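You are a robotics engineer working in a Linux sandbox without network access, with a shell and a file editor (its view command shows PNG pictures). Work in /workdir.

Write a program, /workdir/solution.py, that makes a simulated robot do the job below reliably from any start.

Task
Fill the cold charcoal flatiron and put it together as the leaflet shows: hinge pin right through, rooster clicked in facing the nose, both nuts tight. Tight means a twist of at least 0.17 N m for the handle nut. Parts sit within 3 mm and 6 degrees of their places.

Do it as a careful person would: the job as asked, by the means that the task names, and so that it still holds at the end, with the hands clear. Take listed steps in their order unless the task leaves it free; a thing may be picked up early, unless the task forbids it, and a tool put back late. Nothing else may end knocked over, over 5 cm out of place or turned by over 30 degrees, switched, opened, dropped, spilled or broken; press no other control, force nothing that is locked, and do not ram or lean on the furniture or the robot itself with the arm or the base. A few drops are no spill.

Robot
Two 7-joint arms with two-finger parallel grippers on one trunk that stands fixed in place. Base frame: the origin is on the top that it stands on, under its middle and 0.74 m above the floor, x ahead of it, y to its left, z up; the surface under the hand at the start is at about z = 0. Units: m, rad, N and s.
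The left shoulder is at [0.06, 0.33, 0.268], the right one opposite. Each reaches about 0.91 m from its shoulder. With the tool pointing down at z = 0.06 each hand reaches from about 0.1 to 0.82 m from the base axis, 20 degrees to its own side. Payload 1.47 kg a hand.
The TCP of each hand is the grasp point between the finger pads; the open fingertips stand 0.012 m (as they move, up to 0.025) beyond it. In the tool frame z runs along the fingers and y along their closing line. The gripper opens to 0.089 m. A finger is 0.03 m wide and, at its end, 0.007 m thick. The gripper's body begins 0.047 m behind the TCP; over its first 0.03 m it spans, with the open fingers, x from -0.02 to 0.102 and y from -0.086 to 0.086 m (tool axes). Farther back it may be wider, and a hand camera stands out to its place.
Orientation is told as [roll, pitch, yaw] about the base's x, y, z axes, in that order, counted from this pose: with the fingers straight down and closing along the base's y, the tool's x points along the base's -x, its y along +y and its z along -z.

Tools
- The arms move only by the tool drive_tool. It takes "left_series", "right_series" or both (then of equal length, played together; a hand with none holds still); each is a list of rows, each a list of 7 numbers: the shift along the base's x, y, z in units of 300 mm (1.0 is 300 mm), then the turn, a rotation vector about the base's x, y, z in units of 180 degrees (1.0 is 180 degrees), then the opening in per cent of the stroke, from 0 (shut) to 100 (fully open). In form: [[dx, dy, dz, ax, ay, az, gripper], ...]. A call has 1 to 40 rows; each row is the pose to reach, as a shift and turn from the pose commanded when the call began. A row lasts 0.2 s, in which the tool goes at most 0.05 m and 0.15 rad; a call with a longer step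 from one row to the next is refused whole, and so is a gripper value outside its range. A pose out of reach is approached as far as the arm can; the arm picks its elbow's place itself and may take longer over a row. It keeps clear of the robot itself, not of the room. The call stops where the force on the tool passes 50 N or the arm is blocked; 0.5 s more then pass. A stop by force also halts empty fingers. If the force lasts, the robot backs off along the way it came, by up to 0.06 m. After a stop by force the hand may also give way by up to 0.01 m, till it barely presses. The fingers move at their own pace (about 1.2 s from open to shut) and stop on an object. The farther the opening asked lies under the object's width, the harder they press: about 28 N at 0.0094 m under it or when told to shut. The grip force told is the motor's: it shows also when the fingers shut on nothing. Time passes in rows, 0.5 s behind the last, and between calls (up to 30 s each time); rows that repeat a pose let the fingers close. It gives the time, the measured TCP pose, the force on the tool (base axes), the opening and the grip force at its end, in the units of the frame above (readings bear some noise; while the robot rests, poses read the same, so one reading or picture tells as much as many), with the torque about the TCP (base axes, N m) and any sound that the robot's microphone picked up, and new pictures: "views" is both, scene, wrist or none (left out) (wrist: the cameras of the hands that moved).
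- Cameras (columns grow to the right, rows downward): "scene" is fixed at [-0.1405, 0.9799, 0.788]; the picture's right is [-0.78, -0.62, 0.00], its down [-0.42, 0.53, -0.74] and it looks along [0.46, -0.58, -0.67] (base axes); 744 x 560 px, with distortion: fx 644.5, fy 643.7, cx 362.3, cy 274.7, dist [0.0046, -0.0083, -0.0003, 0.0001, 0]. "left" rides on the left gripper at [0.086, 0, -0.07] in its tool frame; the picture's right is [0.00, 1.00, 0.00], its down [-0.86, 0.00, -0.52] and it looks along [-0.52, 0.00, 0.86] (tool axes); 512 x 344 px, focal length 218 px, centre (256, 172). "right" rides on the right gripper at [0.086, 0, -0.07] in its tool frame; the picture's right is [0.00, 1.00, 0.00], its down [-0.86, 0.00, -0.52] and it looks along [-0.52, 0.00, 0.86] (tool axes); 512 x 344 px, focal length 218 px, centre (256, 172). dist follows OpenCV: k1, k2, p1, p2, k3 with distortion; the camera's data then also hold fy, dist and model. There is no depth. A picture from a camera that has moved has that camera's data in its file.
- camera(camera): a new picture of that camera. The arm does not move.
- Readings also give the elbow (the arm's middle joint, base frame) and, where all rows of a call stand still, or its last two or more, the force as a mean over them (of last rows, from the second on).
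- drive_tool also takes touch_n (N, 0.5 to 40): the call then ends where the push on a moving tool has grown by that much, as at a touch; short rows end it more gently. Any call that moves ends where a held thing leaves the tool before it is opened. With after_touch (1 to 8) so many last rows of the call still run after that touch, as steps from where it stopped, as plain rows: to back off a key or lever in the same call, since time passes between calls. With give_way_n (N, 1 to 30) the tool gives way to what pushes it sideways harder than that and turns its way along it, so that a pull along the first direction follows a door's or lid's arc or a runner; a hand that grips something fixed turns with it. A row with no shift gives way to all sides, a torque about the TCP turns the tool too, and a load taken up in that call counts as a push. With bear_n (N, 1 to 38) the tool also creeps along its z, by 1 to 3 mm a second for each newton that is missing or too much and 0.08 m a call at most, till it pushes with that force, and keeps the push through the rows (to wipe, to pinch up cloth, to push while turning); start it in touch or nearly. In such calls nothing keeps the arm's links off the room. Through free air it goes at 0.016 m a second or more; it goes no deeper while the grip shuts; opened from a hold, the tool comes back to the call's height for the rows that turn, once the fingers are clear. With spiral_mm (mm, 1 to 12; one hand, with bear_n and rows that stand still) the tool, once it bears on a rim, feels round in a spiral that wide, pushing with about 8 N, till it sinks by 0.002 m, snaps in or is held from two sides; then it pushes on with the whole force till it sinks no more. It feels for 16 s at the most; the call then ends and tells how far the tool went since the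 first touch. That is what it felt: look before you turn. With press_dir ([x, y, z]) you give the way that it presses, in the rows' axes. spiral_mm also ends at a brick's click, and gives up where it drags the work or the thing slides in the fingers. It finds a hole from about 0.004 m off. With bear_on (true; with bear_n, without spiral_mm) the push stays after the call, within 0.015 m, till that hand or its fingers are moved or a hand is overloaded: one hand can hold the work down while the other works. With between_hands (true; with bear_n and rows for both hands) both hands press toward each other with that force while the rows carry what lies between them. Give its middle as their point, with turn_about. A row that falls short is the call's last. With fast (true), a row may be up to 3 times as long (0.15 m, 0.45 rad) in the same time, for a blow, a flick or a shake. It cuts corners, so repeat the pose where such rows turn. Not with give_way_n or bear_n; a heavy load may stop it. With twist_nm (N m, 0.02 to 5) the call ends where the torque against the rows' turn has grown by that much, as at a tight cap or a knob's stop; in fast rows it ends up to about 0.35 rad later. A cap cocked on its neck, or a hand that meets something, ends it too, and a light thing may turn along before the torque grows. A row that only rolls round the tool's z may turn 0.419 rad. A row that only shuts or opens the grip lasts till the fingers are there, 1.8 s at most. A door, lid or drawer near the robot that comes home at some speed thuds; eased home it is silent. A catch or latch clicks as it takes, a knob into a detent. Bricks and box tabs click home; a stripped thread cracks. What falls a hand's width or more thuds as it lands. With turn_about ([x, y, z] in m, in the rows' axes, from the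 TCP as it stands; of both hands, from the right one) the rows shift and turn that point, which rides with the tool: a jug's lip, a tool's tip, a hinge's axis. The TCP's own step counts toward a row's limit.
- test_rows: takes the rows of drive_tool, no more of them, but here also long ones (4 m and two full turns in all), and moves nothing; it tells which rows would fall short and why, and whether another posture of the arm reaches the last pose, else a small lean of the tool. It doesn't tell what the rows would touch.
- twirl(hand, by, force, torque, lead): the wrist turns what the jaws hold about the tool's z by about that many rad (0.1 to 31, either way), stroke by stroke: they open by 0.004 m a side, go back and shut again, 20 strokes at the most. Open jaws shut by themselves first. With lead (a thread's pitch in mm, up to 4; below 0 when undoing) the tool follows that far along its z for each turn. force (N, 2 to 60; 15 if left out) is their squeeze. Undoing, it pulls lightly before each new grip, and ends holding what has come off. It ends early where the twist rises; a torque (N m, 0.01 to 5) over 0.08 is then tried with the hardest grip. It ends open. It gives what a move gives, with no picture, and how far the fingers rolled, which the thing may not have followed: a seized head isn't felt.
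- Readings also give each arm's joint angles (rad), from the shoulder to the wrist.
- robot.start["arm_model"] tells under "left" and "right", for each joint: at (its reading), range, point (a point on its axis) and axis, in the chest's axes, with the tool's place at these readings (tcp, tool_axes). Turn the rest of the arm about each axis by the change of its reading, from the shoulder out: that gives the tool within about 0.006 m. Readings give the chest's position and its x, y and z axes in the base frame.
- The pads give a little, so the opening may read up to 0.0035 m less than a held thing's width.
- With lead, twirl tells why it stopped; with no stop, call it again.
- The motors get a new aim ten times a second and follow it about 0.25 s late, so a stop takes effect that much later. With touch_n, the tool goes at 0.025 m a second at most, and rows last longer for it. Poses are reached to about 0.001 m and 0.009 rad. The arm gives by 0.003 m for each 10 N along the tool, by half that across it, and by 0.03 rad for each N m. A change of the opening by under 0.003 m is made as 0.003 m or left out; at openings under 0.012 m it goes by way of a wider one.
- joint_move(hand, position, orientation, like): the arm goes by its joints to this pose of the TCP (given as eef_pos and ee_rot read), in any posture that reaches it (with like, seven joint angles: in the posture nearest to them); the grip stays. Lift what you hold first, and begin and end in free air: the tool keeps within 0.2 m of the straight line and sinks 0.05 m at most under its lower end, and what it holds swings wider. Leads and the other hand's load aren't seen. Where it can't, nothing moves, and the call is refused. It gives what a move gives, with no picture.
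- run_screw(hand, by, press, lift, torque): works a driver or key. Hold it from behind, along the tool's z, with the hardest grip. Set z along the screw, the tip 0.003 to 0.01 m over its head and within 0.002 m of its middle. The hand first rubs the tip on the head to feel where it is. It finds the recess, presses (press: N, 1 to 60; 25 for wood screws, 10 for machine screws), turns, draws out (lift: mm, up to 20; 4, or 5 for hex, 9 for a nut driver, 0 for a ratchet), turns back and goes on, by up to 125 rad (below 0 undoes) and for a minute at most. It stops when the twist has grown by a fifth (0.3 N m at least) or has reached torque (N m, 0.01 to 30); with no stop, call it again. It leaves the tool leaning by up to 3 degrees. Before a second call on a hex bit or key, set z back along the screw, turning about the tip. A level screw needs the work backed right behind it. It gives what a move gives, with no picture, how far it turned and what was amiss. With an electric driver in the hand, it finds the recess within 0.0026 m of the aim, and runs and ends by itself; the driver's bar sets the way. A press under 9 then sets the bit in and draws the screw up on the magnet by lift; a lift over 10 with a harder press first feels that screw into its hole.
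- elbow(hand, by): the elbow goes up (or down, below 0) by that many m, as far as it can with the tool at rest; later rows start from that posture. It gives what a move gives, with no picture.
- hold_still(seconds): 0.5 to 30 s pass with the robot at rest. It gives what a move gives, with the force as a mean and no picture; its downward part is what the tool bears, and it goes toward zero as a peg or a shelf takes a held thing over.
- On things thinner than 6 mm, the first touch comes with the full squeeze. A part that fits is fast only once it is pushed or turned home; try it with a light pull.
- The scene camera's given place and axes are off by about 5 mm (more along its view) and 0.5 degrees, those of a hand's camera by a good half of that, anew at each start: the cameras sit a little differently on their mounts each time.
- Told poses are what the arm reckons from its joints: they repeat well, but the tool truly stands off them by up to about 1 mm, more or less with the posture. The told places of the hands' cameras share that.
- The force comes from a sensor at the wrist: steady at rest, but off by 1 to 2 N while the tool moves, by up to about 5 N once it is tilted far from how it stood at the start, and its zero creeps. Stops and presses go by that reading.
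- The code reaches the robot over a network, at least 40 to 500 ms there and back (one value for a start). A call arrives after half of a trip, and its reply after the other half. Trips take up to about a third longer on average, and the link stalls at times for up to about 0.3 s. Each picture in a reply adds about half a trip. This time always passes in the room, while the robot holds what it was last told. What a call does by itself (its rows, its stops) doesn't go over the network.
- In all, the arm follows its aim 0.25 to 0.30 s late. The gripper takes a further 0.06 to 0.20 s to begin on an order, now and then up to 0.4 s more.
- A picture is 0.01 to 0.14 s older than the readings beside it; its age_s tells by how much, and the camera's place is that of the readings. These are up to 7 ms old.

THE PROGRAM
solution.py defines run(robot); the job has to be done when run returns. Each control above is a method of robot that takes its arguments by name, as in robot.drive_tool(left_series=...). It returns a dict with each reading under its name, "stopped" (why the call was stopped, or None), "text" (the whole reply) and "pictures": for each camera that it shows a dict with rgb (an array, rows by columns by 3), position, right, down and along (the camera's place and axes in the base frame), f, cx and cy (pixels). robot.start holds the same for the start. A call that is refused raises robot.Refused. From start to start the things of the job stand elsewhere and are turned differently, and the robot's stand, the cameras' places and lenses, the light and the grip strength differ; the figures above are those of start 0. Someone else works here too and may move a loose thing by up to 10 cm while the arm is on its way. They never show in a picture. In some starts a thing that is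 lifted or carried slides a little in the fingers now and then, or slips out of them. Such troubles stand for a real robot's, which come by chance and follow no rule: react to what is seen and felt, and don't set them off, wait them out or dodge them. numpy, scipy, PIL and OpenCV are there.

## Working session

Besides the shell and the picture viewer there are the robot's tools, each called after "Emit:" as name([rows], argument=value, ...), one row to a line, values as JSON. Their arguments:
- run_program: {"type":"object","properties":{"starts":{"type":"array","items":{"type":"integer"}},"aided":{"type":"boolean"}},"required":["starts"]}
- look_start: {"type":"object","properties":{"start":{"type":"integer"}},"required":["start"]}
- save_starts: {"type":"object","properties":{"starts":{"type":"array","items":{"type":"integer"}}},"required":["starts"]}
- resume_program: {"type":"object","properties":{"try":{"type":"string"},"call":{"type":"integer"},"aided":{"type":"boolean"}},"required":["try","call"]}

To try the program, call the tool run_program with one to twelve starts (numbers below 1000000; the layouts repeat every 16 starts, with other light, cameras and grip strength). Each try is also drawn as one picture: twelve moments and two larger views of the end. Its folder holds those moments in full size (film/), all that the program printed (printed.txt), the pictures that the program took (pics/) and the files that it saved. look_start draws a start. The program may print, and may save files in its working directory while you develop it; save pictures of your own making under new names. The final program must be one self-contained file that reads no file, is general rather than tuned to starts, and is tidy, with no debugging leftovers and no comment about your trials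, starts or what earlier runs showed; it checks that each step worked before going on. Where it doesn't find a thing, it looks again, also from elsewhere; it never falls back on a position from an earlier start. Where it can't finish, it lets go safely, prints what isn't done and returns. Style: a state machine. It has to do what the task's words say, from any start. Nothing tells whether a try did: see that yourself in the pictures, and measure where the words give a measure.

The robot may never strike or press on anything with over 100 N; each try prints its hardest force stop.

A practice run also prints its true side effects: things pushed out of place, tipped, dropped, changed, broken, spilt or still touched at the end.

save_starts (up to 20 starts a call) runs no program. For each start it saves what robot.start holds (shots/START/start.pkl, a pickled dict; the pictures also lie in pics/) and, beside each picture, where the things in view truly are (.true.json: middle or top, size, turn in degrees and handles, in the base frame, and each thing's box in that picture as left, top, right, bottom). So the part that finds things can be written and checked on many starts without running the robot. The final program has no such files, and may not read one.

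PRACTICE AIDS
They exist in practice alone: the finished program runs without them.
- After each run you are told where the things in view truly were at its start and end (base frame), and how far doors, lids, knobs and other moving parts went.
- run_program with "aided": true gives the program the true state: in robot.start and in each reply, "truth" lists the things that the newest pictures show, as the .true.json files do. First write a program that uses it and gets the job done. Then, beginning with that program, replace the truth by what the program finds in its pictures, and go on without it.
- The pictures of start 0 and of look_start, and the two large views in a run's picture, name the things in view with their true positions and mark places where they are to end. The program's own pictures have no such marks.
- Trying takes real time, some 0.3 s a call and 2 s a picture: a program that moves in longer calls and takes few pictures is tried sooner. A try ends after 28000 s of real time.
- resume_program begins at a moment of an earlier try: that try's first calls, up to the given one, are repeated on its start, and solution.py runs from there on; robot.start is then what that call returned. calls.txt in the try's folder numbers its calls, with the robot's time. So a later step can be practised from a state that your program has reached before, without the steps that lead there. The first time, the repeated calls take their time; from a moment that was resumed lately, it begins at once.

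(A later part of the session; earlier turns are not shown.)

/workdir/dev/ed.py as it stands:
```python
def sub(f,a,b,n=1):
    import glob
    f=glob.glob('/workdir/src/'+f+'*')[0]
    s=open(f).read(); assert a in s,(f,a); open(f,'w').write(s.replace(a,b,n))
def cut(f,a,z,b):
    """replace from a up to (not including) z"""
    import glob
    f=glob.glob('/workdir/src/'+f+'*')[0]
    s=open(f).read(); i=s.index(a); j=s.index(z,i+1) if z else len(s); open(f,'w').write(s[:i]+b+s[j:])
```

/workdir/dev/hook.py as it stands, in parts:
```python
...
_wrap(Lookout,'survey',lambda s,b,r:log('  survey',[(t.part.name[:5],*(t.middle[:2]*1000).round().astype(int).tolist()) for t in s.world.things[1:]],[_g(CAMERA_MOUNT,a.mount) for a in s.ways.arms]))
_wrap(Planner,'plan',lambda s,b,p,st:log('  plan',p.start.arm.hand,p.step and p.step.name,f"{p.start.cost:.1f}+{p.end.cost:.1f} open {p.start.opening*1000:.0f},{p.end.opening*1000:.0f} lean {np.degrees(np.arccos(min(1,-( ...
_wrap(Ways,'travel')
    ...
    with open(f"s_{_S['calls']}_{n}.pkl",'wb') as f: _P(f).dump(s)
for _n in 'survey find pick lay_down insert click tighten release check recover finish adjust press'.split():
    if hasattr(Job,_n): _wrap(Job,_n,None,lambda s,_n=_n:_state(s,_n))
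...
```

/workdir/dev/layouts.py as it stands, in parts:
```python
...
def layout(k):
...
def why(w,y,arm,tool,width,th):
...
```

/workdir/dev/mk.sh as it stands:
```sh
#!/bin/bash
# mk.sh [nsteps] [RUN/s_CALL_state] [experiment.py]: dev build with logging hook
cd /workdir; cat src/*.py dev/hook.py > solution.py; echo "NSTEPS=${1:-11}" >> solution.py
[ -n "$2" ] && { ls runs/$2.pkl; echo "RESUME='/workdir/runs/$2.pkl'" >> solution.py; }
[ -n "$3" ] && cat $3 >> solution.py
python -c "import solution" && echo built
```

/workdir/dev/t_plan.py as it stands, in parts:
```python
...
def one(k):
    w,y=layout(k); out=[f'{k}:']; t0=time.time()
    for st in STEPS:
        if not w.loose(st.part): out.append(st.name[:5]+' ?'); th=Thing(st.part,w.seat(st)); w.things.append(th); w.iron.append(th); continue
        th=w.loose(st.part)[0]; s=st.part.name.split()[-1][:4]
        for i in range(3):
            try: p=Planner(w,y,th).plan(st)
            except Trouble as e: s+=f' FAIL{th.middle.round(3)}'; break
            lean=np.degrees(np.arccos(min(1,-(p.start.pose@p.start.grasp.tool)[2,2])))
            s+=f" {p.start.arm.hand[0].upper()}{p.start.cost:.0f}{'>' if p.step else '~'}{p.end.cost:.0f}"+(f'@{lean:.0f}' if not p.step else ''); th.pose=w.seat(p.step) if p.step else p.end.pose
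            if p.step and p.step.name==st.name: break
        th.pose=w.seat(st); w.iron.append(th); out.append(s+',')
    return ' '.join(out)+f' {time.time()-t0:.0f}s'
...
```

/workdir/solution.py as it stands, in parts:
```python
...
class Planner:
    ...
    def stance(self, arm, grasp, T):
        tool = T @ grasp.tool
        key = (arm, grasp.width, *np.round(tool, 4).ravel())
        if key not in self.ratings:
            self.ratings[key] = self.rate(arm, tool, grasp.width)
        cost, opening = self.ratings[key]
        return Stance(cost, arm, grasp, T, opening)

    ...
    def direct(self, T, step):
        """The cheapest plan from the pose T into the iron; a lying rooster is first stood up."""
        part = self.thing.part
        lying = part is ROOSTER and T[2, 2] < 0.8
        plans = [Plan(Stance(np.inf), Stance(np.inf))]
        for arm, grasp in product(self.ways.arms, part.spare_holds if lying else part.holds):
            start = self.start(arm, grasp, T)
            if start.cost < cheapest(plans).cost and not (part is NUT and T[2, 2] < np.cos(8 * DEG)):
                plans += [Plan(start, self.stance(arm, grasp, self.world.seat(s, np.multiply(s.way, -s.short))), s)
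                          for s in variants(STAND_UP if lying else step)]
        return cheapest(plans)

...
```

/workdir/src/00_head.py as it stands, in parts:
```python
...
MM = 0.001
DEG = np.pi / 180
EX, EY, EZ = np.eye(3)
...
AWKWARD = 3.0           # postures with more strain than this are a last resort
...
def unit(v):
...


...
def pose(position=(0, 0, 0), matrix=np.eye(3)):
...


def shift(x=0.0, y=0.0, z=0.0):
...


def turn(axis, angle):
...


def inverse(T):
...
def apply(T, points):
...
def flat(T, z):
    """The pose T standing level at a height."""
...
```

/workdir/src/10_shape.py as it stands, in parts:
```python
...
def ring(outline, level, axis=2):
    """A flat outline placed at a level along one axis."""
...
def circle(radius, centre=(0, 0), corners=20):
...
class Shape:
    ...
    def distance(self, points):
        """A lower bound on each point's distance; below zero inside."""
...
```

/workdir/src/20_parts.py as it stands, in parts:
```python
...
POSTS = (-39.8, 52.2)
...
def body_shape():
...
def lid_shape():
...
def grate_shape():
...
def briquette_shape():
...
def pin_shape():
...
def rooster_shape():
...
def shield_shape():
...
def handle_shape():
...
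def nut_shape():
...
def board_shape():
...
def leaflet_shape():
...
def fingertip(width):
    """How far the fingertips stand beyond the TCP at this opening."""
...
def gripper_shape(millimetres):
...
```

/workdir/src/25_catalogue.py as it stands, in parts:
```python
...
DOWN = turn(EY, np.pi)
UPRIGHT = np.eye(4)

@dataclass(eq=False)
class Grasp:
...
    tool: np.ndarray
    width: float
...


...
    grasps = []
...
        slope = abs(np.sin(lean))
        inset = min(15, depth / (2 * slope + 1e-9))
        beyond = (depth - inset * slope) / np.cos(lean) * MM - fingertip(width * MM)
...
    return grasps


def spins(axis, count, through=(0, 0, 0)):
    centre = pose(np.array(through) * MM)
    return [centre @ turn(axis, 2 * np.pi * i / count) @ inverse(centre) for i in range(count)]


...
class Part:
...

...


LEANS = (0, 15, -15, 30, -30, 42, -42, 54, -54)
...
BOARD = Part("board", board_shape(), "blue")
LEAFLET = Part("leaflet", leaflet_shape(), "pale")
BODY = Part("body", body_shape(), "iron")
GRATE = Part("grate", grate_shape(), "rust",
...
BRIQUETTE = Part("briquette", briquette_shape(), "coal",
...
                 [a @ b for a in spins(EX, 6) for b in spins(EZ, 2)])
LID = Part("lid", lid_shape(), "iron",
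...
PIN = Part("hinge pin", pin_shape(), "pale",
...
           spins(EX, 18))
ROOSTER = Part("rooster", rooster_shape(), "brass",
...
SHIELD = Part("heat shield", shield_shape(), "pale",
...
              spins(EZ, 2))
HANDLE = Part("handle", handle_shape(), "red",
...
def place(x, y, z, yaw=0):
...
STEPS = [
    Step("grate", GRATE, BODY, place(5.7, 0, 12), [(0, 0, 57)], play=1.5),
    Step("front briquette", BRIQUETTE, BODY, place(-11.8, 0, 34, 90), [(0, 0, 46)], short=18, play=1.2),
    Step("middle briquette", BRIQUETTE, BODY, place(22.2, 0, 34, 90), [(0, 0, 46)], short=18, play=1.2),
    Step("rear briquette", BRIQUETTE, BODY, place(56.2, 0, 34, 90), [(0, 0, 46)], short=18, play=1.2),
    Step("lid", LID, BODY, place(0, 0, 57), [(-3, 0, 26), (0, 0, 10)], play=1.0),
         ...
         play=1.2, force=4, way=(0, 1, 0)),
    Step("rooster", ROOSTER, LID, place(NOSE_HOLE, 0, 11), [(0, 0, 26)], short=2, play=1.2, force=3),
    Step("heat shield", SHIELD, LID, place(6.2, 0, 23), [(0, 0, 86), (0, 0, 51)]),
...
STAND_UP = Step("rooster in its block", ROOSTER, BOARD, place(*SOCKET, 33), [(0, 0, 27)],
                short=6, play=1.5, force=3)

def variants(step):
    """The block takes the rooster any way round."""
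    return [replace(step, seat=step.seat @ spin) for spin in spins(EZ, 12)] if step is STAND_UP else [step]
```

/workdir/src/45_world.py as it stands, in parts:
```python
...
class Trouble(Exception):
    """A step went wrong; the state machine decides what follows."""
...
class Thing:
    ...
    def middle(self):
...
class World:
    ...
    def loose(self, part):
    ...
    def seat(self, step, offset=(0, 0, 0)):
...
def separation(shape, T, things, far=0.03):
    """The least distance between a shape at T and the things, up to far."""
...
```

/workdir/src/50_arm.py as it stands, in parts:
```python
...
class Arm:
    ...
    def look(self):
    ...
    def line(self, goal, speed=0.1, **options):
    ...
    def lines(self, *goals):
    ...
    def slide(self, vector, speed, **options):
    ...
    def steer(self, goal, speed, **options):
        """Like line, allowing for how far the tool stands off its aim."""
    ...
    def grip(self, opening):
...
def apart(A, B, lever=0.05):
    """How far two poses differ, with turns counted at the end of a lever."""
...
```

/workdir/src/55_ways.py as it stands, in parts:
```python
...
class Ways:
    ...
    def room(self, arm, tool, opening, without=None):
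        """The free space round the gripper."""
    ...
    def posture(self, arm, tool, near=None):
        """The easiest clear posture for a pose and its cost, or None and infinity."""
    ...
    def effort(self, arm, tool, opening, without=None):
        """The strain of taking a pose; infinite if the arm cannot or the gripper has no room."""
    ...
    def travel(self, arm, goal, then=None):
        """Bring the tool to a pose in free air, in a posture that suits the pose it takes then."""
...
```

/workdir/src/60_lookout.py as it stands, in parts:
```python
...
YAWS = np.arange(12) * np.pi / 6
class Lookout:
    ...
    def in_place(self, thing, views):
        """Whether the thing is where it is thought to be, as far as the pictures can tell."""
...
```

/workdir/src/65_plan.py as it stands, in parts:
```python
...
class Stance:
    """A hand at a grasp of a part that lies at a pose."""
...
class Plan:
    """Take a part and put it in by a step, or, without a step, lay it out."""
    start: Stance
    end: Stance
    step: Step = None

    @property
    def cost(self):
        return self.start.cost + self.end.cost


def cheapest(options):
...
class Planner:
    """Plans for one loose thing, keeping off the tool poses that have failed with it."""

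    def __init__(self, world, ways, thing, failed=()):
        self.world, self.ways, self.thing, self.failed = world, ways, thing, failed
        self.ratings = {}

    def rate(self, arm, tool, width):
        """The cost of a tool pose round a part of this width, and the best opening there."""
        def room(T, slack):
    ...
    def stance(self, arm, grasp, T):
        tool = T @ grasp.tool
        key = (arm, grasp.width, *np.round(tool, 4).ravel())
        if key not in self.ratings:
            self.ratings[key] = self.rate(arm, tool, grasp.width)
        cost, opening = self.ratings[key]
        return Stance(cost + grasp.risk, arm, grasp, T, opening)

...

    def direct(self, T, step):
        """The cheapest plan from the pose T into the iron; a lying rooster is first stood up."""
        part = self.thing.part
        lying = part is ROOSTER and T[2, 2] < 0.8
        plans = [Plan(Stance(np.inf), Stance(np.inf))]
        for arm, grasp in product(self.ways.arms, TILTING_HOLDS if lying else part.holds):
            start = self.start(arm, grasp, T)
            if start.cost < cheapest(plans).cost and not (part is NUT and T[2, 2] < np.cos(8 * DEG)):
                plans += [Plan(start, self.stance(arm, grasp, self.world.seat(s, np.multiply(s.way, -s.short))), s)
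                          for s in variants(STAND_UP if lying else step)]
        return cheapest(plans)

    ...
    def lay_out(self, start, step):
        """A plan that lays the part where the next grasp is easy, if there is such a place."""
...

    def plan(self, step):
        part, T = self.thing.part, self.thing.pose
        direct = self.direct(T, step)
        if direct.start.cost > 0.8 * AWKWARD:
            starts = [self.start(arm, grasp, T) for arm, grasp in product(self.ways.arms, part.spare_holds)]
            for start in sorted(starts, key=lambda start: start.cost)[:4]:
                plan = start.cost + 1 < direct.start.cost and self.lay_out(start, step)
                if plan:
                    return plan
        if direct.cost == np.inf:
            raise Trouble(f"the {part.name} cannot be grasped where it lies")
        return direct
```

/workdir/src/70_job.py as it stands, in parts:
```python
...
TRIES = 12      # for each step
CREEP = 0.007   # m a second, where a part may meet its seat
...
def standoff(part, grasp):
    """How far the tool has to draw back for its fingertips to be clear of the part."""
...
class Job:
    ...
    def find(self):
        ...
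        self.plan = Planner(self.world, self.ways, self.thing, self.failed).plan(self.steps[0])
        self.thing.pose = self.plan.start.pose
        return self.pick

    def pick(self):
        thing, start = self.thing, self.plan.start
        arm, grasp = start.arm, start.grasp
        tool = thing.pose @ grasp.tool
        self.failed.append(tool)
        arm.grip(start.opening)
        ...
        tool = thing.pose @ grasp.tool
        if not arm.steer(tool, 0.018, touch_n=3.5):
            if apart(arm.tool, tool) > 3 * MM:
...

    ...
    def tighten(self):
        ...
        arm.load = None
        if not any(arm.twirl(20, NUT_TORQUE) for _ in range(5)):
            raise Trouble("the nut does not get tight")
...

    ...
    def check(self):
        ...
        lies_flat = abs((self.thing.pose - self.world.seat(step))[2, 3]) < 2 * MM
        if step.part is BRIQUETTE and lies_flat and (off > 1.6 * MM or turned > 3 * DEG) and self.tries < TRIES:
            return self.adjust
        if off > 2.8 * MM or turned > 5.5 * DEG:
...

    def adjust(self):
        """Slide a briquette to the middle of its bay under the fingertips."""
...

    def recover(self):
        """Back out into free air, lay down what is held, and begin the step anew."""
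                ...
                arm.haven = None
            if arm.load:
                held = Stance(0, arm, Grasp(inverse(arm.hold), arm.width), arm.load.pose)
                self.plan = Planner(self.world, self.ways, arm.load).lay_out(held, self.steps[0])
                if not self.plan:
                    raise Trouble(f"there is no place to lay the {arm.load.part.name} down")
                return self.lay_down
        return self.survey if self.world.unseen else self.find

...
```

View /tmp/a.png

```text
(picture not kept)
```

```bash
cd /workdir && cat > /tmp/e.py <<'E'
exec(open('/workdir/dev/ed.py').read())
cut('25','@dataclass(eq=False)\nclass Grasp','def spins','''@dataclass(eq=False)
class Grasp:
    """The tool's pose in a part's frame, the part's width there and how unsure the hold is."""
    tool: np.ndarray
    width: float
    risk: float = 0


def pinches(points, yaws, width, depths, leans=(0,), rolls=(0,), frame=UPRIGHT):
    """Grasps from above on points (mm) with the pads' lowest corner at one of the depths under them."""
    grasps = []
    for point, depth, yaw, lean, roll in product(points, depths, *map(np.radians, (yaws, leans, rolls))):
        slope = abs(np.sin(lean))
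        inset = min(15, depth / (2 * slope + 1e-9))
        beyond = (depth - inset * slope) / np.cos(lean) * MM - fingertip(width * MM)
        tool = (pose(np.array(point) * MM) @ frame @ turn(EZ, yaw) @ DOWN @ turn(EX, roll) @ turn(EY, lean)
                @ shift(np.sign(lean) * (15 - inset) * MM, 0, beyond))
        grasps.append(Grasp(tool, width * MM, 1.5 * (1 - depth / depths[0]) + abs(roll)))
    return grasps


''')
cut('25','\n\nLEANS = ','# -----','''
    def __post_init__(self):
        self.spare_holds = [grasp for grasp in self.spare_holds if gripper_shape(
            round(grasp.width / MM + 3)).distance(apply(inverse(grasp.tool), self.shape.skin)).min() > 0]


LEANS = (0, 15, -15, 30, -30, 42, -42, 54, -54)
ALONG, ACROSS = (90, -90), (0, 180)     # the fingers close along the part's x, or across it
SIDES = [turn(EX, 98 * DEG), turn(EX, -98 * DEG)]
BOARD = Part("board", board_shape(), "blue")
LEAFLET = Part("leaflet", leaflet_shape(), "pale")
BODY = Part("body", body_shape(), "iron")
GRATE = Part("grate", grate_shape(), "rust",
             pinches([(-0.5, 0, 27)], ALONG, 4, [12], LEANS[:3]),
             pinches([(-0.5, 0, 28)], ALONG, 4, [15], LEANS))
BRIQUETTE = Part("briquette", briquette_shape(), "coal",
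                 pinches([(0, y, 8) for y in (0, -4)], ALONG, 54, [4]),
                 pinches([(0, 0, 2)], ALONG, 54, [11], LEANS)
                 + pinches([(0, 0, 0), (16, 0, 0)], ACROSS, 26, [9], LEANS)
                 + pinches([(0, 0, 0)], ACROSS, 24, [1], LEANS[:5], [30]),
                 [a @ b for a in spins(EX, 6) for b in spins(EZ, 2)])
LID = Part("lid", lid_shape(), "iron",
           pinches([(POSTS[1], 0, 55)], ALONG, 11, [18]),
           pinches([(x, 0, 55) for x in POSTS], ALONG, 11, [16], LEANS))
PIN = Part("hinge pin", pin_shape(), "pale",
           pinches([(-34, 0, 0)], [0], 15.4, [4], frame=turn(EX, 35 * DEG)),
           pinches([(-24, 0, 0)], ACROSS, 15.4, [5, 2], LEANS[:5]),
           spins(EX, 18))
ROOSTER = Part("rooster", rooster_shape(), "brass",
               pinches([(0, 0, 22)], [0], 7.9, [13]),
               [grasp for side in SIDES for grasp in
                pinches([(0.4, 0, 30)], ALONG, 36.5, [3.4, 1.2], LEANS, frame=side)
                + pinches([(0, 0, 1.5), (0, 0, -8)], ALONG, 18, [6, 1.5], LEANS, (0, 11, -11, 22, -22), side)
                + pinches([(x, 0, 10) for x in (-12, 3)], ACROSS, 61, [4.5], LEANS[:5], frame=side)],
               rests=SIDES)
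SHIELD = Part("heat shield", shield_shape(), "pale",
              pinches([(0, 0, 7)], ACROSS, 50, [5]),
              pinches([(x, 0, 8) for x in (0, 35)], ACROSS, 50, [6], LEANS)
              + pinches([(0, 24, 8)], ACROSS, 2, [5], LEANS),
              spins(EZ, 2))
HANDLE = Part("handle", handle_shape(), "red",
              pinches([(0, 0, 13)], ACROSS, 28, [7]),
              pinches([(x, 0, z) for x in (0, 30) for z in (13, 19)], ACROSS, 28, [9], LEANS),
              spins(EZ, 2))
NUT = Part("nut", nut_shape(), "brass",
           pinches([(0, 0, 8)], range(0, 360, 30), 24.8, [5]),
           pinches([(0, 0, 9)], [0], 24.8, [6, 2], LEANS),
           spins(EZ, 24))
TILTING_HOLDS = [grasp for side in SIDES
                 for grasp in pinches([(0.4, 0, 30)], ALONG, 36.5, [3.4], (36, -36, 48, -48), frame=side)]
FINGERTIPS = pinches([(0, 0, 13)], ALONG, 36, [1])      # on a briquette's top, either side of the grate's tab


''')
sub('65','part.spare_holds if lying else','TILTING_HOLDS if lying else')
sub('65','return Stance(cost, arm','return Stance(cost + grasp.risk, arm')
E
python /tmp/e.py; export OMP_NUM_THREADS=1; timeout 560 python dev/t_plan.py 0 4 6 13 1 5
```

```text
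0: grat L0>0, briq L0>4, briq L0~0@15 L0>2, briq L0>3, lid L0>0, pin L0>2, roos L1~1@30 L1>1 L0>0, shie L0>0, hand L1>0, nut L0>0, nut L1>0, 13s
4: grat L0>0, briq L0>5, briq L0>2, briq L0>3, lid L0>0, pin L0>2, roos L2~2@25 L1>1 L0>0, shie L0>1, hand L0>0, nut L0>0, nut L0>0, 10s
6: grat L0>0, briq L0>5, briq L0>2, briq L0>3, lid L0>0, pin L0>2, roos FAIL[0.16 0.29 0.02], shie L0>1, hand L1>0, nut L0>0, nut L0>0, 4s
13: grat L1>0, briq L1>5, briq L0>2, briq L2>3, lid L0>0, pin L0>2, roos L1~1@13 L1>1 L0>0, shie L0>1, hand L0>0, nut L0>0, nut L0>0, 7s
1: grat L2>2, briq L0>5, briq L0>2, briq L0>3, lid L0>0, pin L0>2, roos L0~0@0 L1>1 L0>0, shie L0>1, hand L0>0, nut L1~0@15 L0>0, nut L0>0, 16s
5: grat L0>0, briq L0>4, briq L0>2, briq L2>3, lid R0>1, pin L0>2, roos L0~0@0 L1>1 L0>0, shie L0~0@0 L0>0, hand L0>0, nut L0>0, nut L1>0, 14s
```

```bash
cd /workdir && cat > /tmp/t.py <<'E'
exec(open('/workdir/dev/layouts.py').read())
w,y=layout(6); th=w.loose(ROOSTER)[0]; a=y.arms[0]
for st in STEPS[:6]:
    t=w.loose(st.part)[0]; t.pose=w.seat(st); w.iron.append(t)
print(len(ROOSTER.spare_holds))
from collections import Counter
C=Counter(); n=0
for g in ROOSTER.spare_holds:
    tool=th.pose@g.tool
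    if tool[2,2]>-.4: continue
    ok=y.room(a,tool,g.width+.003,th)>.0005; p=y.posture(a,tool)[1]<99; C[(g.width,ok,p)]+=1
    if p and g.width<.02 and n<14: n+=1; print(tool[:3,2],why(w,y,a,tool,g.width+.003,th)[20:])
print(C)
for az in range(-150,151,30):
    print(az,[min(round(y.posture(a,pose(th.middle)@turn(EZ,az*DEG)@turn(EY,l*DEG)@turn(EZ,yw)@DOWN@shift(z=-.02))[1],1) for yw in YAWS[::2]) for l in (0,10,20,30,40,50)])
E
python /tmp/t.py | sed 's/np.float64//g; s/np.//g'
```

```text
720
[-0.19  0.55 -0.81]  [[ 0.82 -0.35  0.06  3.05 -0.22  1.04  0.44]] c=[0.25] armroom=[17.33] berth=6 [('board', 1.0), ('body', -11.6), ('lid', -11.7), ('hinge pin', -7.8)] low 6.5
[-0.35  0.63 -0.7 ]  [[ 0.57 -0.07  0.25  2.88 -0.17  1.12  0.39]] c=[0.11] armroom=[14.21] berth=7 [('board', 1.7), ('body', -7.1), ('grate', -5.5), ('briquette', -5.7), ('lid', -11.6), ('hinge pin', -7.7)] low 6.5
[ 0.46 -0.7  -0.54]  [[ 1.93  1.81  0.85  3.09 -1.3   2.24 -1.27]] c=[2.11] armroom=[53.01] berth=-66 [('robot', -44.3), ('board', -3.5)] low 5.5
[-0.19  0.55 -0.81]  [[ 0.82 -0.35  0.06  3.05 -0.22  1.04 -2.71]] c=[0.25] armroom=[17.27] berth=-28 [('robot', -6.7), ('board', 1.0), ('body', 2.3), ('lid', -0.5)] low 6.5
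[-0.35  0.63 -0.7 ]  [[ 0.58 -0.07  0.25  2.88 -0.17  1.12 -2.75]] c=[0.1] armroom=[14.12] berth=-2 [('board', 2.3), ('body', -4.6), ('lid', -8.4), ('hinge pin', -5.8)] low 6.5
[ 0.53 -0.62 -0.58]  [[ 1.48  1.91  0.73  3.16 -1.42  2.53  1.57]] c=[2.92] armroom=[20.24] berth=-62 [('robot', -44.4), ('board', -0.7)] low -11.7
[ 0.46 -0.7  -0.54]  [[ 1.93  1.81  0.85  3.09 -1.3   2.24  1.88]] c=[2.1] armroom=[52.84] berth=-66 [('robot', -44.3), ('board', -3.5)] low -13.4
[ 0.01  0.42 -0.91]  [[ 1.85 -1.75 -1.41  3.16 -1.27  2.16  1.27]] c=[4.29] armroom=[38.31] berth=3 [('board', 3.7), ('body', -9.5), ('lid', -6.4), ('hinge pin', -12.7)] low 10.7
[-0.19  0.55 -0.81]  [[ 0.84 -0.38  0.05  3.06 -0.2   1.07  0.44]] c=[0.27] armroom=[19.09] berth=4 [('body', -11.8), ('lid', -10.2), ('hinge pin', -7.6)] low 10.7
[-0.35  0.63 -0.7 ]  [[ 0.64 -0.09  0.19  2.88 -0.17  1.14  0.39]] c=[0.06] armroom=[15.61] berth=6 [('body', -5.2), ('grate', -3.9), ('briquette', -3.0), ('lid', -11.7), ('hinge pin', -8.2)] low 10.7
[ 0.53 -0.62 -0.58]  [[ 1.48  1.94  0.74  3.15 -1.37  2.54 -1.53]] c=[3.32] armroom=[13.49] berth=-66 [('robot', -44.1), ('board', 3.7)] low 12.7
[ 0.46 -0.7  -0.54]  [[ 1.99  1.77  0.9   3.09 -1.25  2.17 -1.27]] c=[2.22] armroom=[70.51] berth=-65 [('robot', -43.6), ('board', 0.6)] low 9.6
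[ 0.01  0.42 -0.91]  [[ 1.85 -1.75 -1.41  3.16 -1.27  2.17 -1.88]] c=[4.29] armroom=[37.92] berth=-61 [('robot', -39.9), ('board', 3.7)] low 10.7
[-0.19  0.55 -0.81]  [[ 0.84 -0.38  0.05  3.06 -0.21  1.07 -2.71]] c=[0.27] armroom=[19.03] berth=-31 [('robot', -9.2), ('lid', 3.4)] low 10.7
Counter({(0.018000000000000002, False_, False): 265, (0.018000000000000002, False_, True_): 39, (0.0365, False_, False): 36, (0.061, False_, False): 20})
-150 [inf, inf, inf, inf, inf, (2.4)]
-120 [inf, inf, inf, inf, (0.9), (0.3)]
-90 [inf, inf, (8.3), (0.7), (0.2), inf]
-60 [inf, inf, inf, inf, (0.1), inf]
-30 [inf, inf, inf, inf, inf, inf]
0 [inf, inf, inf, inf, inf, inf]
30 [inf, inf, inf, inf, inf, inf]
60 [inf, inf, inf, inf, inf, (0.1)]
90 [inf, inf, inf, inf, (3.4), (0.6)]
120 [inf, inf, inf, inf, inf, inf]
150 [inf, inf, inf, inf, inf, inf]
```

```bash
cd /workdir && cat > /tmp/e.py <<'E'
exec(open('/workdir/dev/ed.py').read())
sub('65','''    step: Step = None

''','''    step: Step = None
    dragged: bool = False   # the part slides under the fingertips and is not lifted

''')
cut('65','    def plan(self','','''    def drag_out(self):
        """A plan that draws the part out of a corner in which no grasp fits."""
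        thing, shape, others = self.thing, self.thing.part.shape, self.world.others(self.thing)
        plumb = apply(thing.pose, shape.centre) + np.arange(30)[:, None] * MM * EZ
        top = plumb[np.argmax(shape.distance(apply(inverse(thing.pose), plumb)) > 0)]
        raised = shift(z=2 * MM) @ thing.pose
        needed, moves = min(MM, separation(shape, raised, others) - MM), []
        for way, length in product(ring(circle(1, corners=24), 0), (30, 60, 90, 130)):
            if all(separation(shape, pose(way * i) @ raised, others) > needed for i in range(5, length + 1, 5)):
                over = pose(top + way * length + 0.02 * EZ)
                moves.append((length / 100 + np.mean([min(AWKWARD, *(self.ways.effort(
                    arm, over @ spin @ DOWN, 0.05, thing) for arm in self.ways.arms)) for spin in spins(EZ, 8)]),
                    pose(way * length)))
        starts = []
        for side, lean, spin in product(spins(EZ, 16), np.radians([0, 18, 32, 44]), spins(EZ, 4)):
            tool = side @ turn(EY, lean) @ spin @ DOWN
            corners = apply(tool, gripper_shape(0).corners)
            tip = corners[corners[:, 2] < corners[:, 2].min() + MM].mean(0)
            touch = Grasp(inverse(thing.pose) @ pose(top - tip) @ tool, 0)
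            starts += [self.stance(arm, touch, thing.pose) for arm in self.ways.arms]
        plans = [(np.inf, None)]
        for start, (cost, move) in product(sorted(starts, key=lambda start: start.cost)[:8], moves):
            plan = Plan(start, self.stance(start.arm, start.grasp, move @ thing.pose), dragged=True)
            plans.append((plan.cost + 2 * cost, plan))
        return min(plans, key=lambda plan: plan[0])[1]

    def centre(self, step):
        """A plan that slides a briquette to the middle of its bay."""
        seat = self.world.seat(step)
        lies = min((self.thing.pose @ same for same in BRIQUETTE.symmetries), key=lambda T: apart(T, seat))
        halfway = shift(-0.5 * (inverse(seat) @ lies)[0, 3])
        start = cheapest(self.stance(arm, replace(touch, tool=halfway @ touch.tool), flat(lies, seat[2, 3]))
                         for arm, touch in product(self.ways.arms, FINGERTIPS))
        return Plan(start, replace(start, pose=seat), step, dragged=True)

    def plan(self, step):
        part, T = self.thing.part, self.thing.pose
        direct = self.direct(T, step)
        if direct.start.cost > 0.8 * AWKWARD:
            starts = [self.start(arm, grasp, T) for arm, grasp in product(self.ways.arms, part.spare_holds)]
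            for start in sorted(starts, key=lambda start: start.cost)[:4]:
                plan = start.cost + 1 < direct.start.cost and self.lay_out(start, step)
                if plan:
                    return plan
        plan = direct if direct.cost < np.inf else self.drag_out()
        if not plan:
            raise Trouble(f"the {part.name} cannot be grasped where it lies")
        return plan
''')
sub('70','''        return self.pick

''','''        return self.drag if self.plan.dragged else self.pick

    def approach(self, opening):
        """Bring the fingers up to the thing, make sure that it is still there, and tell where they belong."""
        thing, arm, grasp = self.thing, self.plan.start.arm, self.plan.start.grasp
        thing.pose = self.plan.start.pose
        tool = thing.pose @ grasp.tool
        self.tried.append(tool)
        arm.grip(opening)
        self.ways.travel(arm, tool @ shift(z=-standoff(thing.part, grasp)), tool)
        if not self.lookout.in_place(thing, [arm.look()]):
            raise Trouble(f"the {thing.part.name} is not where it was")
        return thing.pose @ grasp.tool

    def drag(self):
        arm, touch = self.plan.start.arm, self.plan.start.grasp
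        tool = self.approach(touch.width)
        arm.steer(shift(z=6 * MM) @ tool, 0.018, touch_n=3) and arm.slide(-12 * MM * EZ, CREEP, touch_n=2)
        arm.slide(-1.5 * MM * EZ, 0.01)
        goal = self.plan.end.pose @ inverse(self.thing.pose) @ arm.aim
        # Going too far and back again leaves the grate, which a briquette drags along, in its middle.
        arm.line(pose(1.8 * MM * unit((goal - arm.aim)[:3, 3])) @ goal, 0.01, touch_n=9) and arm.line(goal, 0.005)
        self.thing.pose = self.plan.end.pose
        arm.lines(shift(z=6 * MM) @ arm.aim, shift(z=6 * MM) @ arm.aim @ shift(z=-0.03))
        arm.haven = None
        return self.check if self.plan.step else self.find

''')
sub('70','''        self.thing.pose = self.plan.start.pose
        return self.drag''','''        return self.drag''')
cut('70','''        tool = thing.pose @ grasp.tool
        self.failed.append''','        if not arm.steer(tool, 0.018, touch_n=3.5)','''        tool = self.approach(start.opening)
''')
cut('70','    def adjust','    def recover','')
sub('70','''and self.tries < TRIES:
            return self.adjust''','''and len(self.tried) < TRIES:
            self.plan = Planner(self.world, self.ways, self.thing).centre(step)
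            return self.drag''')
cut('70','''            if arm.load:
                held''','        return self.survey if','''            if arm.load:
                held = Stance(0, arm, Grasp(inverse(arm.hold), arm.width), self.plan.start.pose)
                self.plan = Planner(self.world, self.ways, arm.load).put_back(held, self.steps[0])
                return self.insert if self.plan.step else self.lay_down
''')
sub('65','''    def drag_out''','''    def put_back(self, held, step):
        """A plan that frees a hand of the part."""
        if self.thing.part is ROOSTER and held.pose[2, 2] > 0.8:
            plan = cheapest(self.ways_in(held, STAND_UP))
        else:
            plan = self.lay_out(held, step)
        if not plan or plan.cost == np.inf:
            raise Trouble(f"there is no place to put the {self.thing.part.name} down")
        return plan

    def drag_out''')
cut('65','                plans += [Plan(start, self.stance(arm, grasp, self.world.seat','        return cheapest(plans)','''                plans += self.ways_in(start, STAND_UP if lying else step)
''')
sub('65','''    def direct(''','''    def ways_in(self, start, step):
        """The plans that lead from a grasp into a step's seat; the block takes the rooster any way round."""
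        steps = [replace(step, seat=step.seat @ spin) for spin in spins(EZ, 12)] if step is STAND_UP else [step]
        return [Plan(start, self.stance(start.arm, start.grasp, self.world.seat(s, np.multiply(s.way, -s.short))), s)
                for s in steps]

    def direct(''')
cut('25','\n\ndef variants','','')
sub('25','short=2, play=1.2, force=3','short=2, play=1.0, force=6')
sub('25','BRIQUETTE, BODY, place(-11.8, 0, 34, 90), [(0, 0, 46)], short=18','BRIQUETTE, BODY, place(-11.8, 0, 34, 90), [(0, 0, 46)], short=18')
import re
for f in ('src/65_plan.py','src/70_job.py'):
    s=open(f).read(); s=s.replace('self.failed','self.tried').replace('failed=()','tried=()').replace('thing, failed','thing, tried').replace('that have failed with it','that have been tried on it'); open(f,'w').write(s)
s=open('dev/hook.py').read().replace('adjust press','drag').replace("p.step and p.step.name,","p.step and p.step.name,'DRAG'*p.dragged,"); open('dev/hook.py','w').write(s)
s=open('dev/t_plan.py').read().replace("range(3)","range(5)").replace("else '~'}","else 'D' if p.dragged else '~'}").replace("th.pose=w.seat(p.step) if p.step else p.end.pose","s+=str(((p.end.pose-th.pose)[:2,3]*1000).round())*p.dragged; th.pose=w.seat(p.step) if p.step else p.end.pose"); open('dev/t_plan.py','w').write(s)
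E
python /tmp/e.py; export OMP_NUM_THREADS=1; timeout 560 python dev/t_plan.py 6; dev/mk.sh 11
```

```text
6: grat L0>0, briq L0>5, briq L0>2, briq L0>3, lid L0>0, pin L0>2, roos L1D1@44[  -0. -130.] L1>1 L0>0, shie L0>1, hand L1>0, nut L0>0, nut L0>0, 10s
built
```

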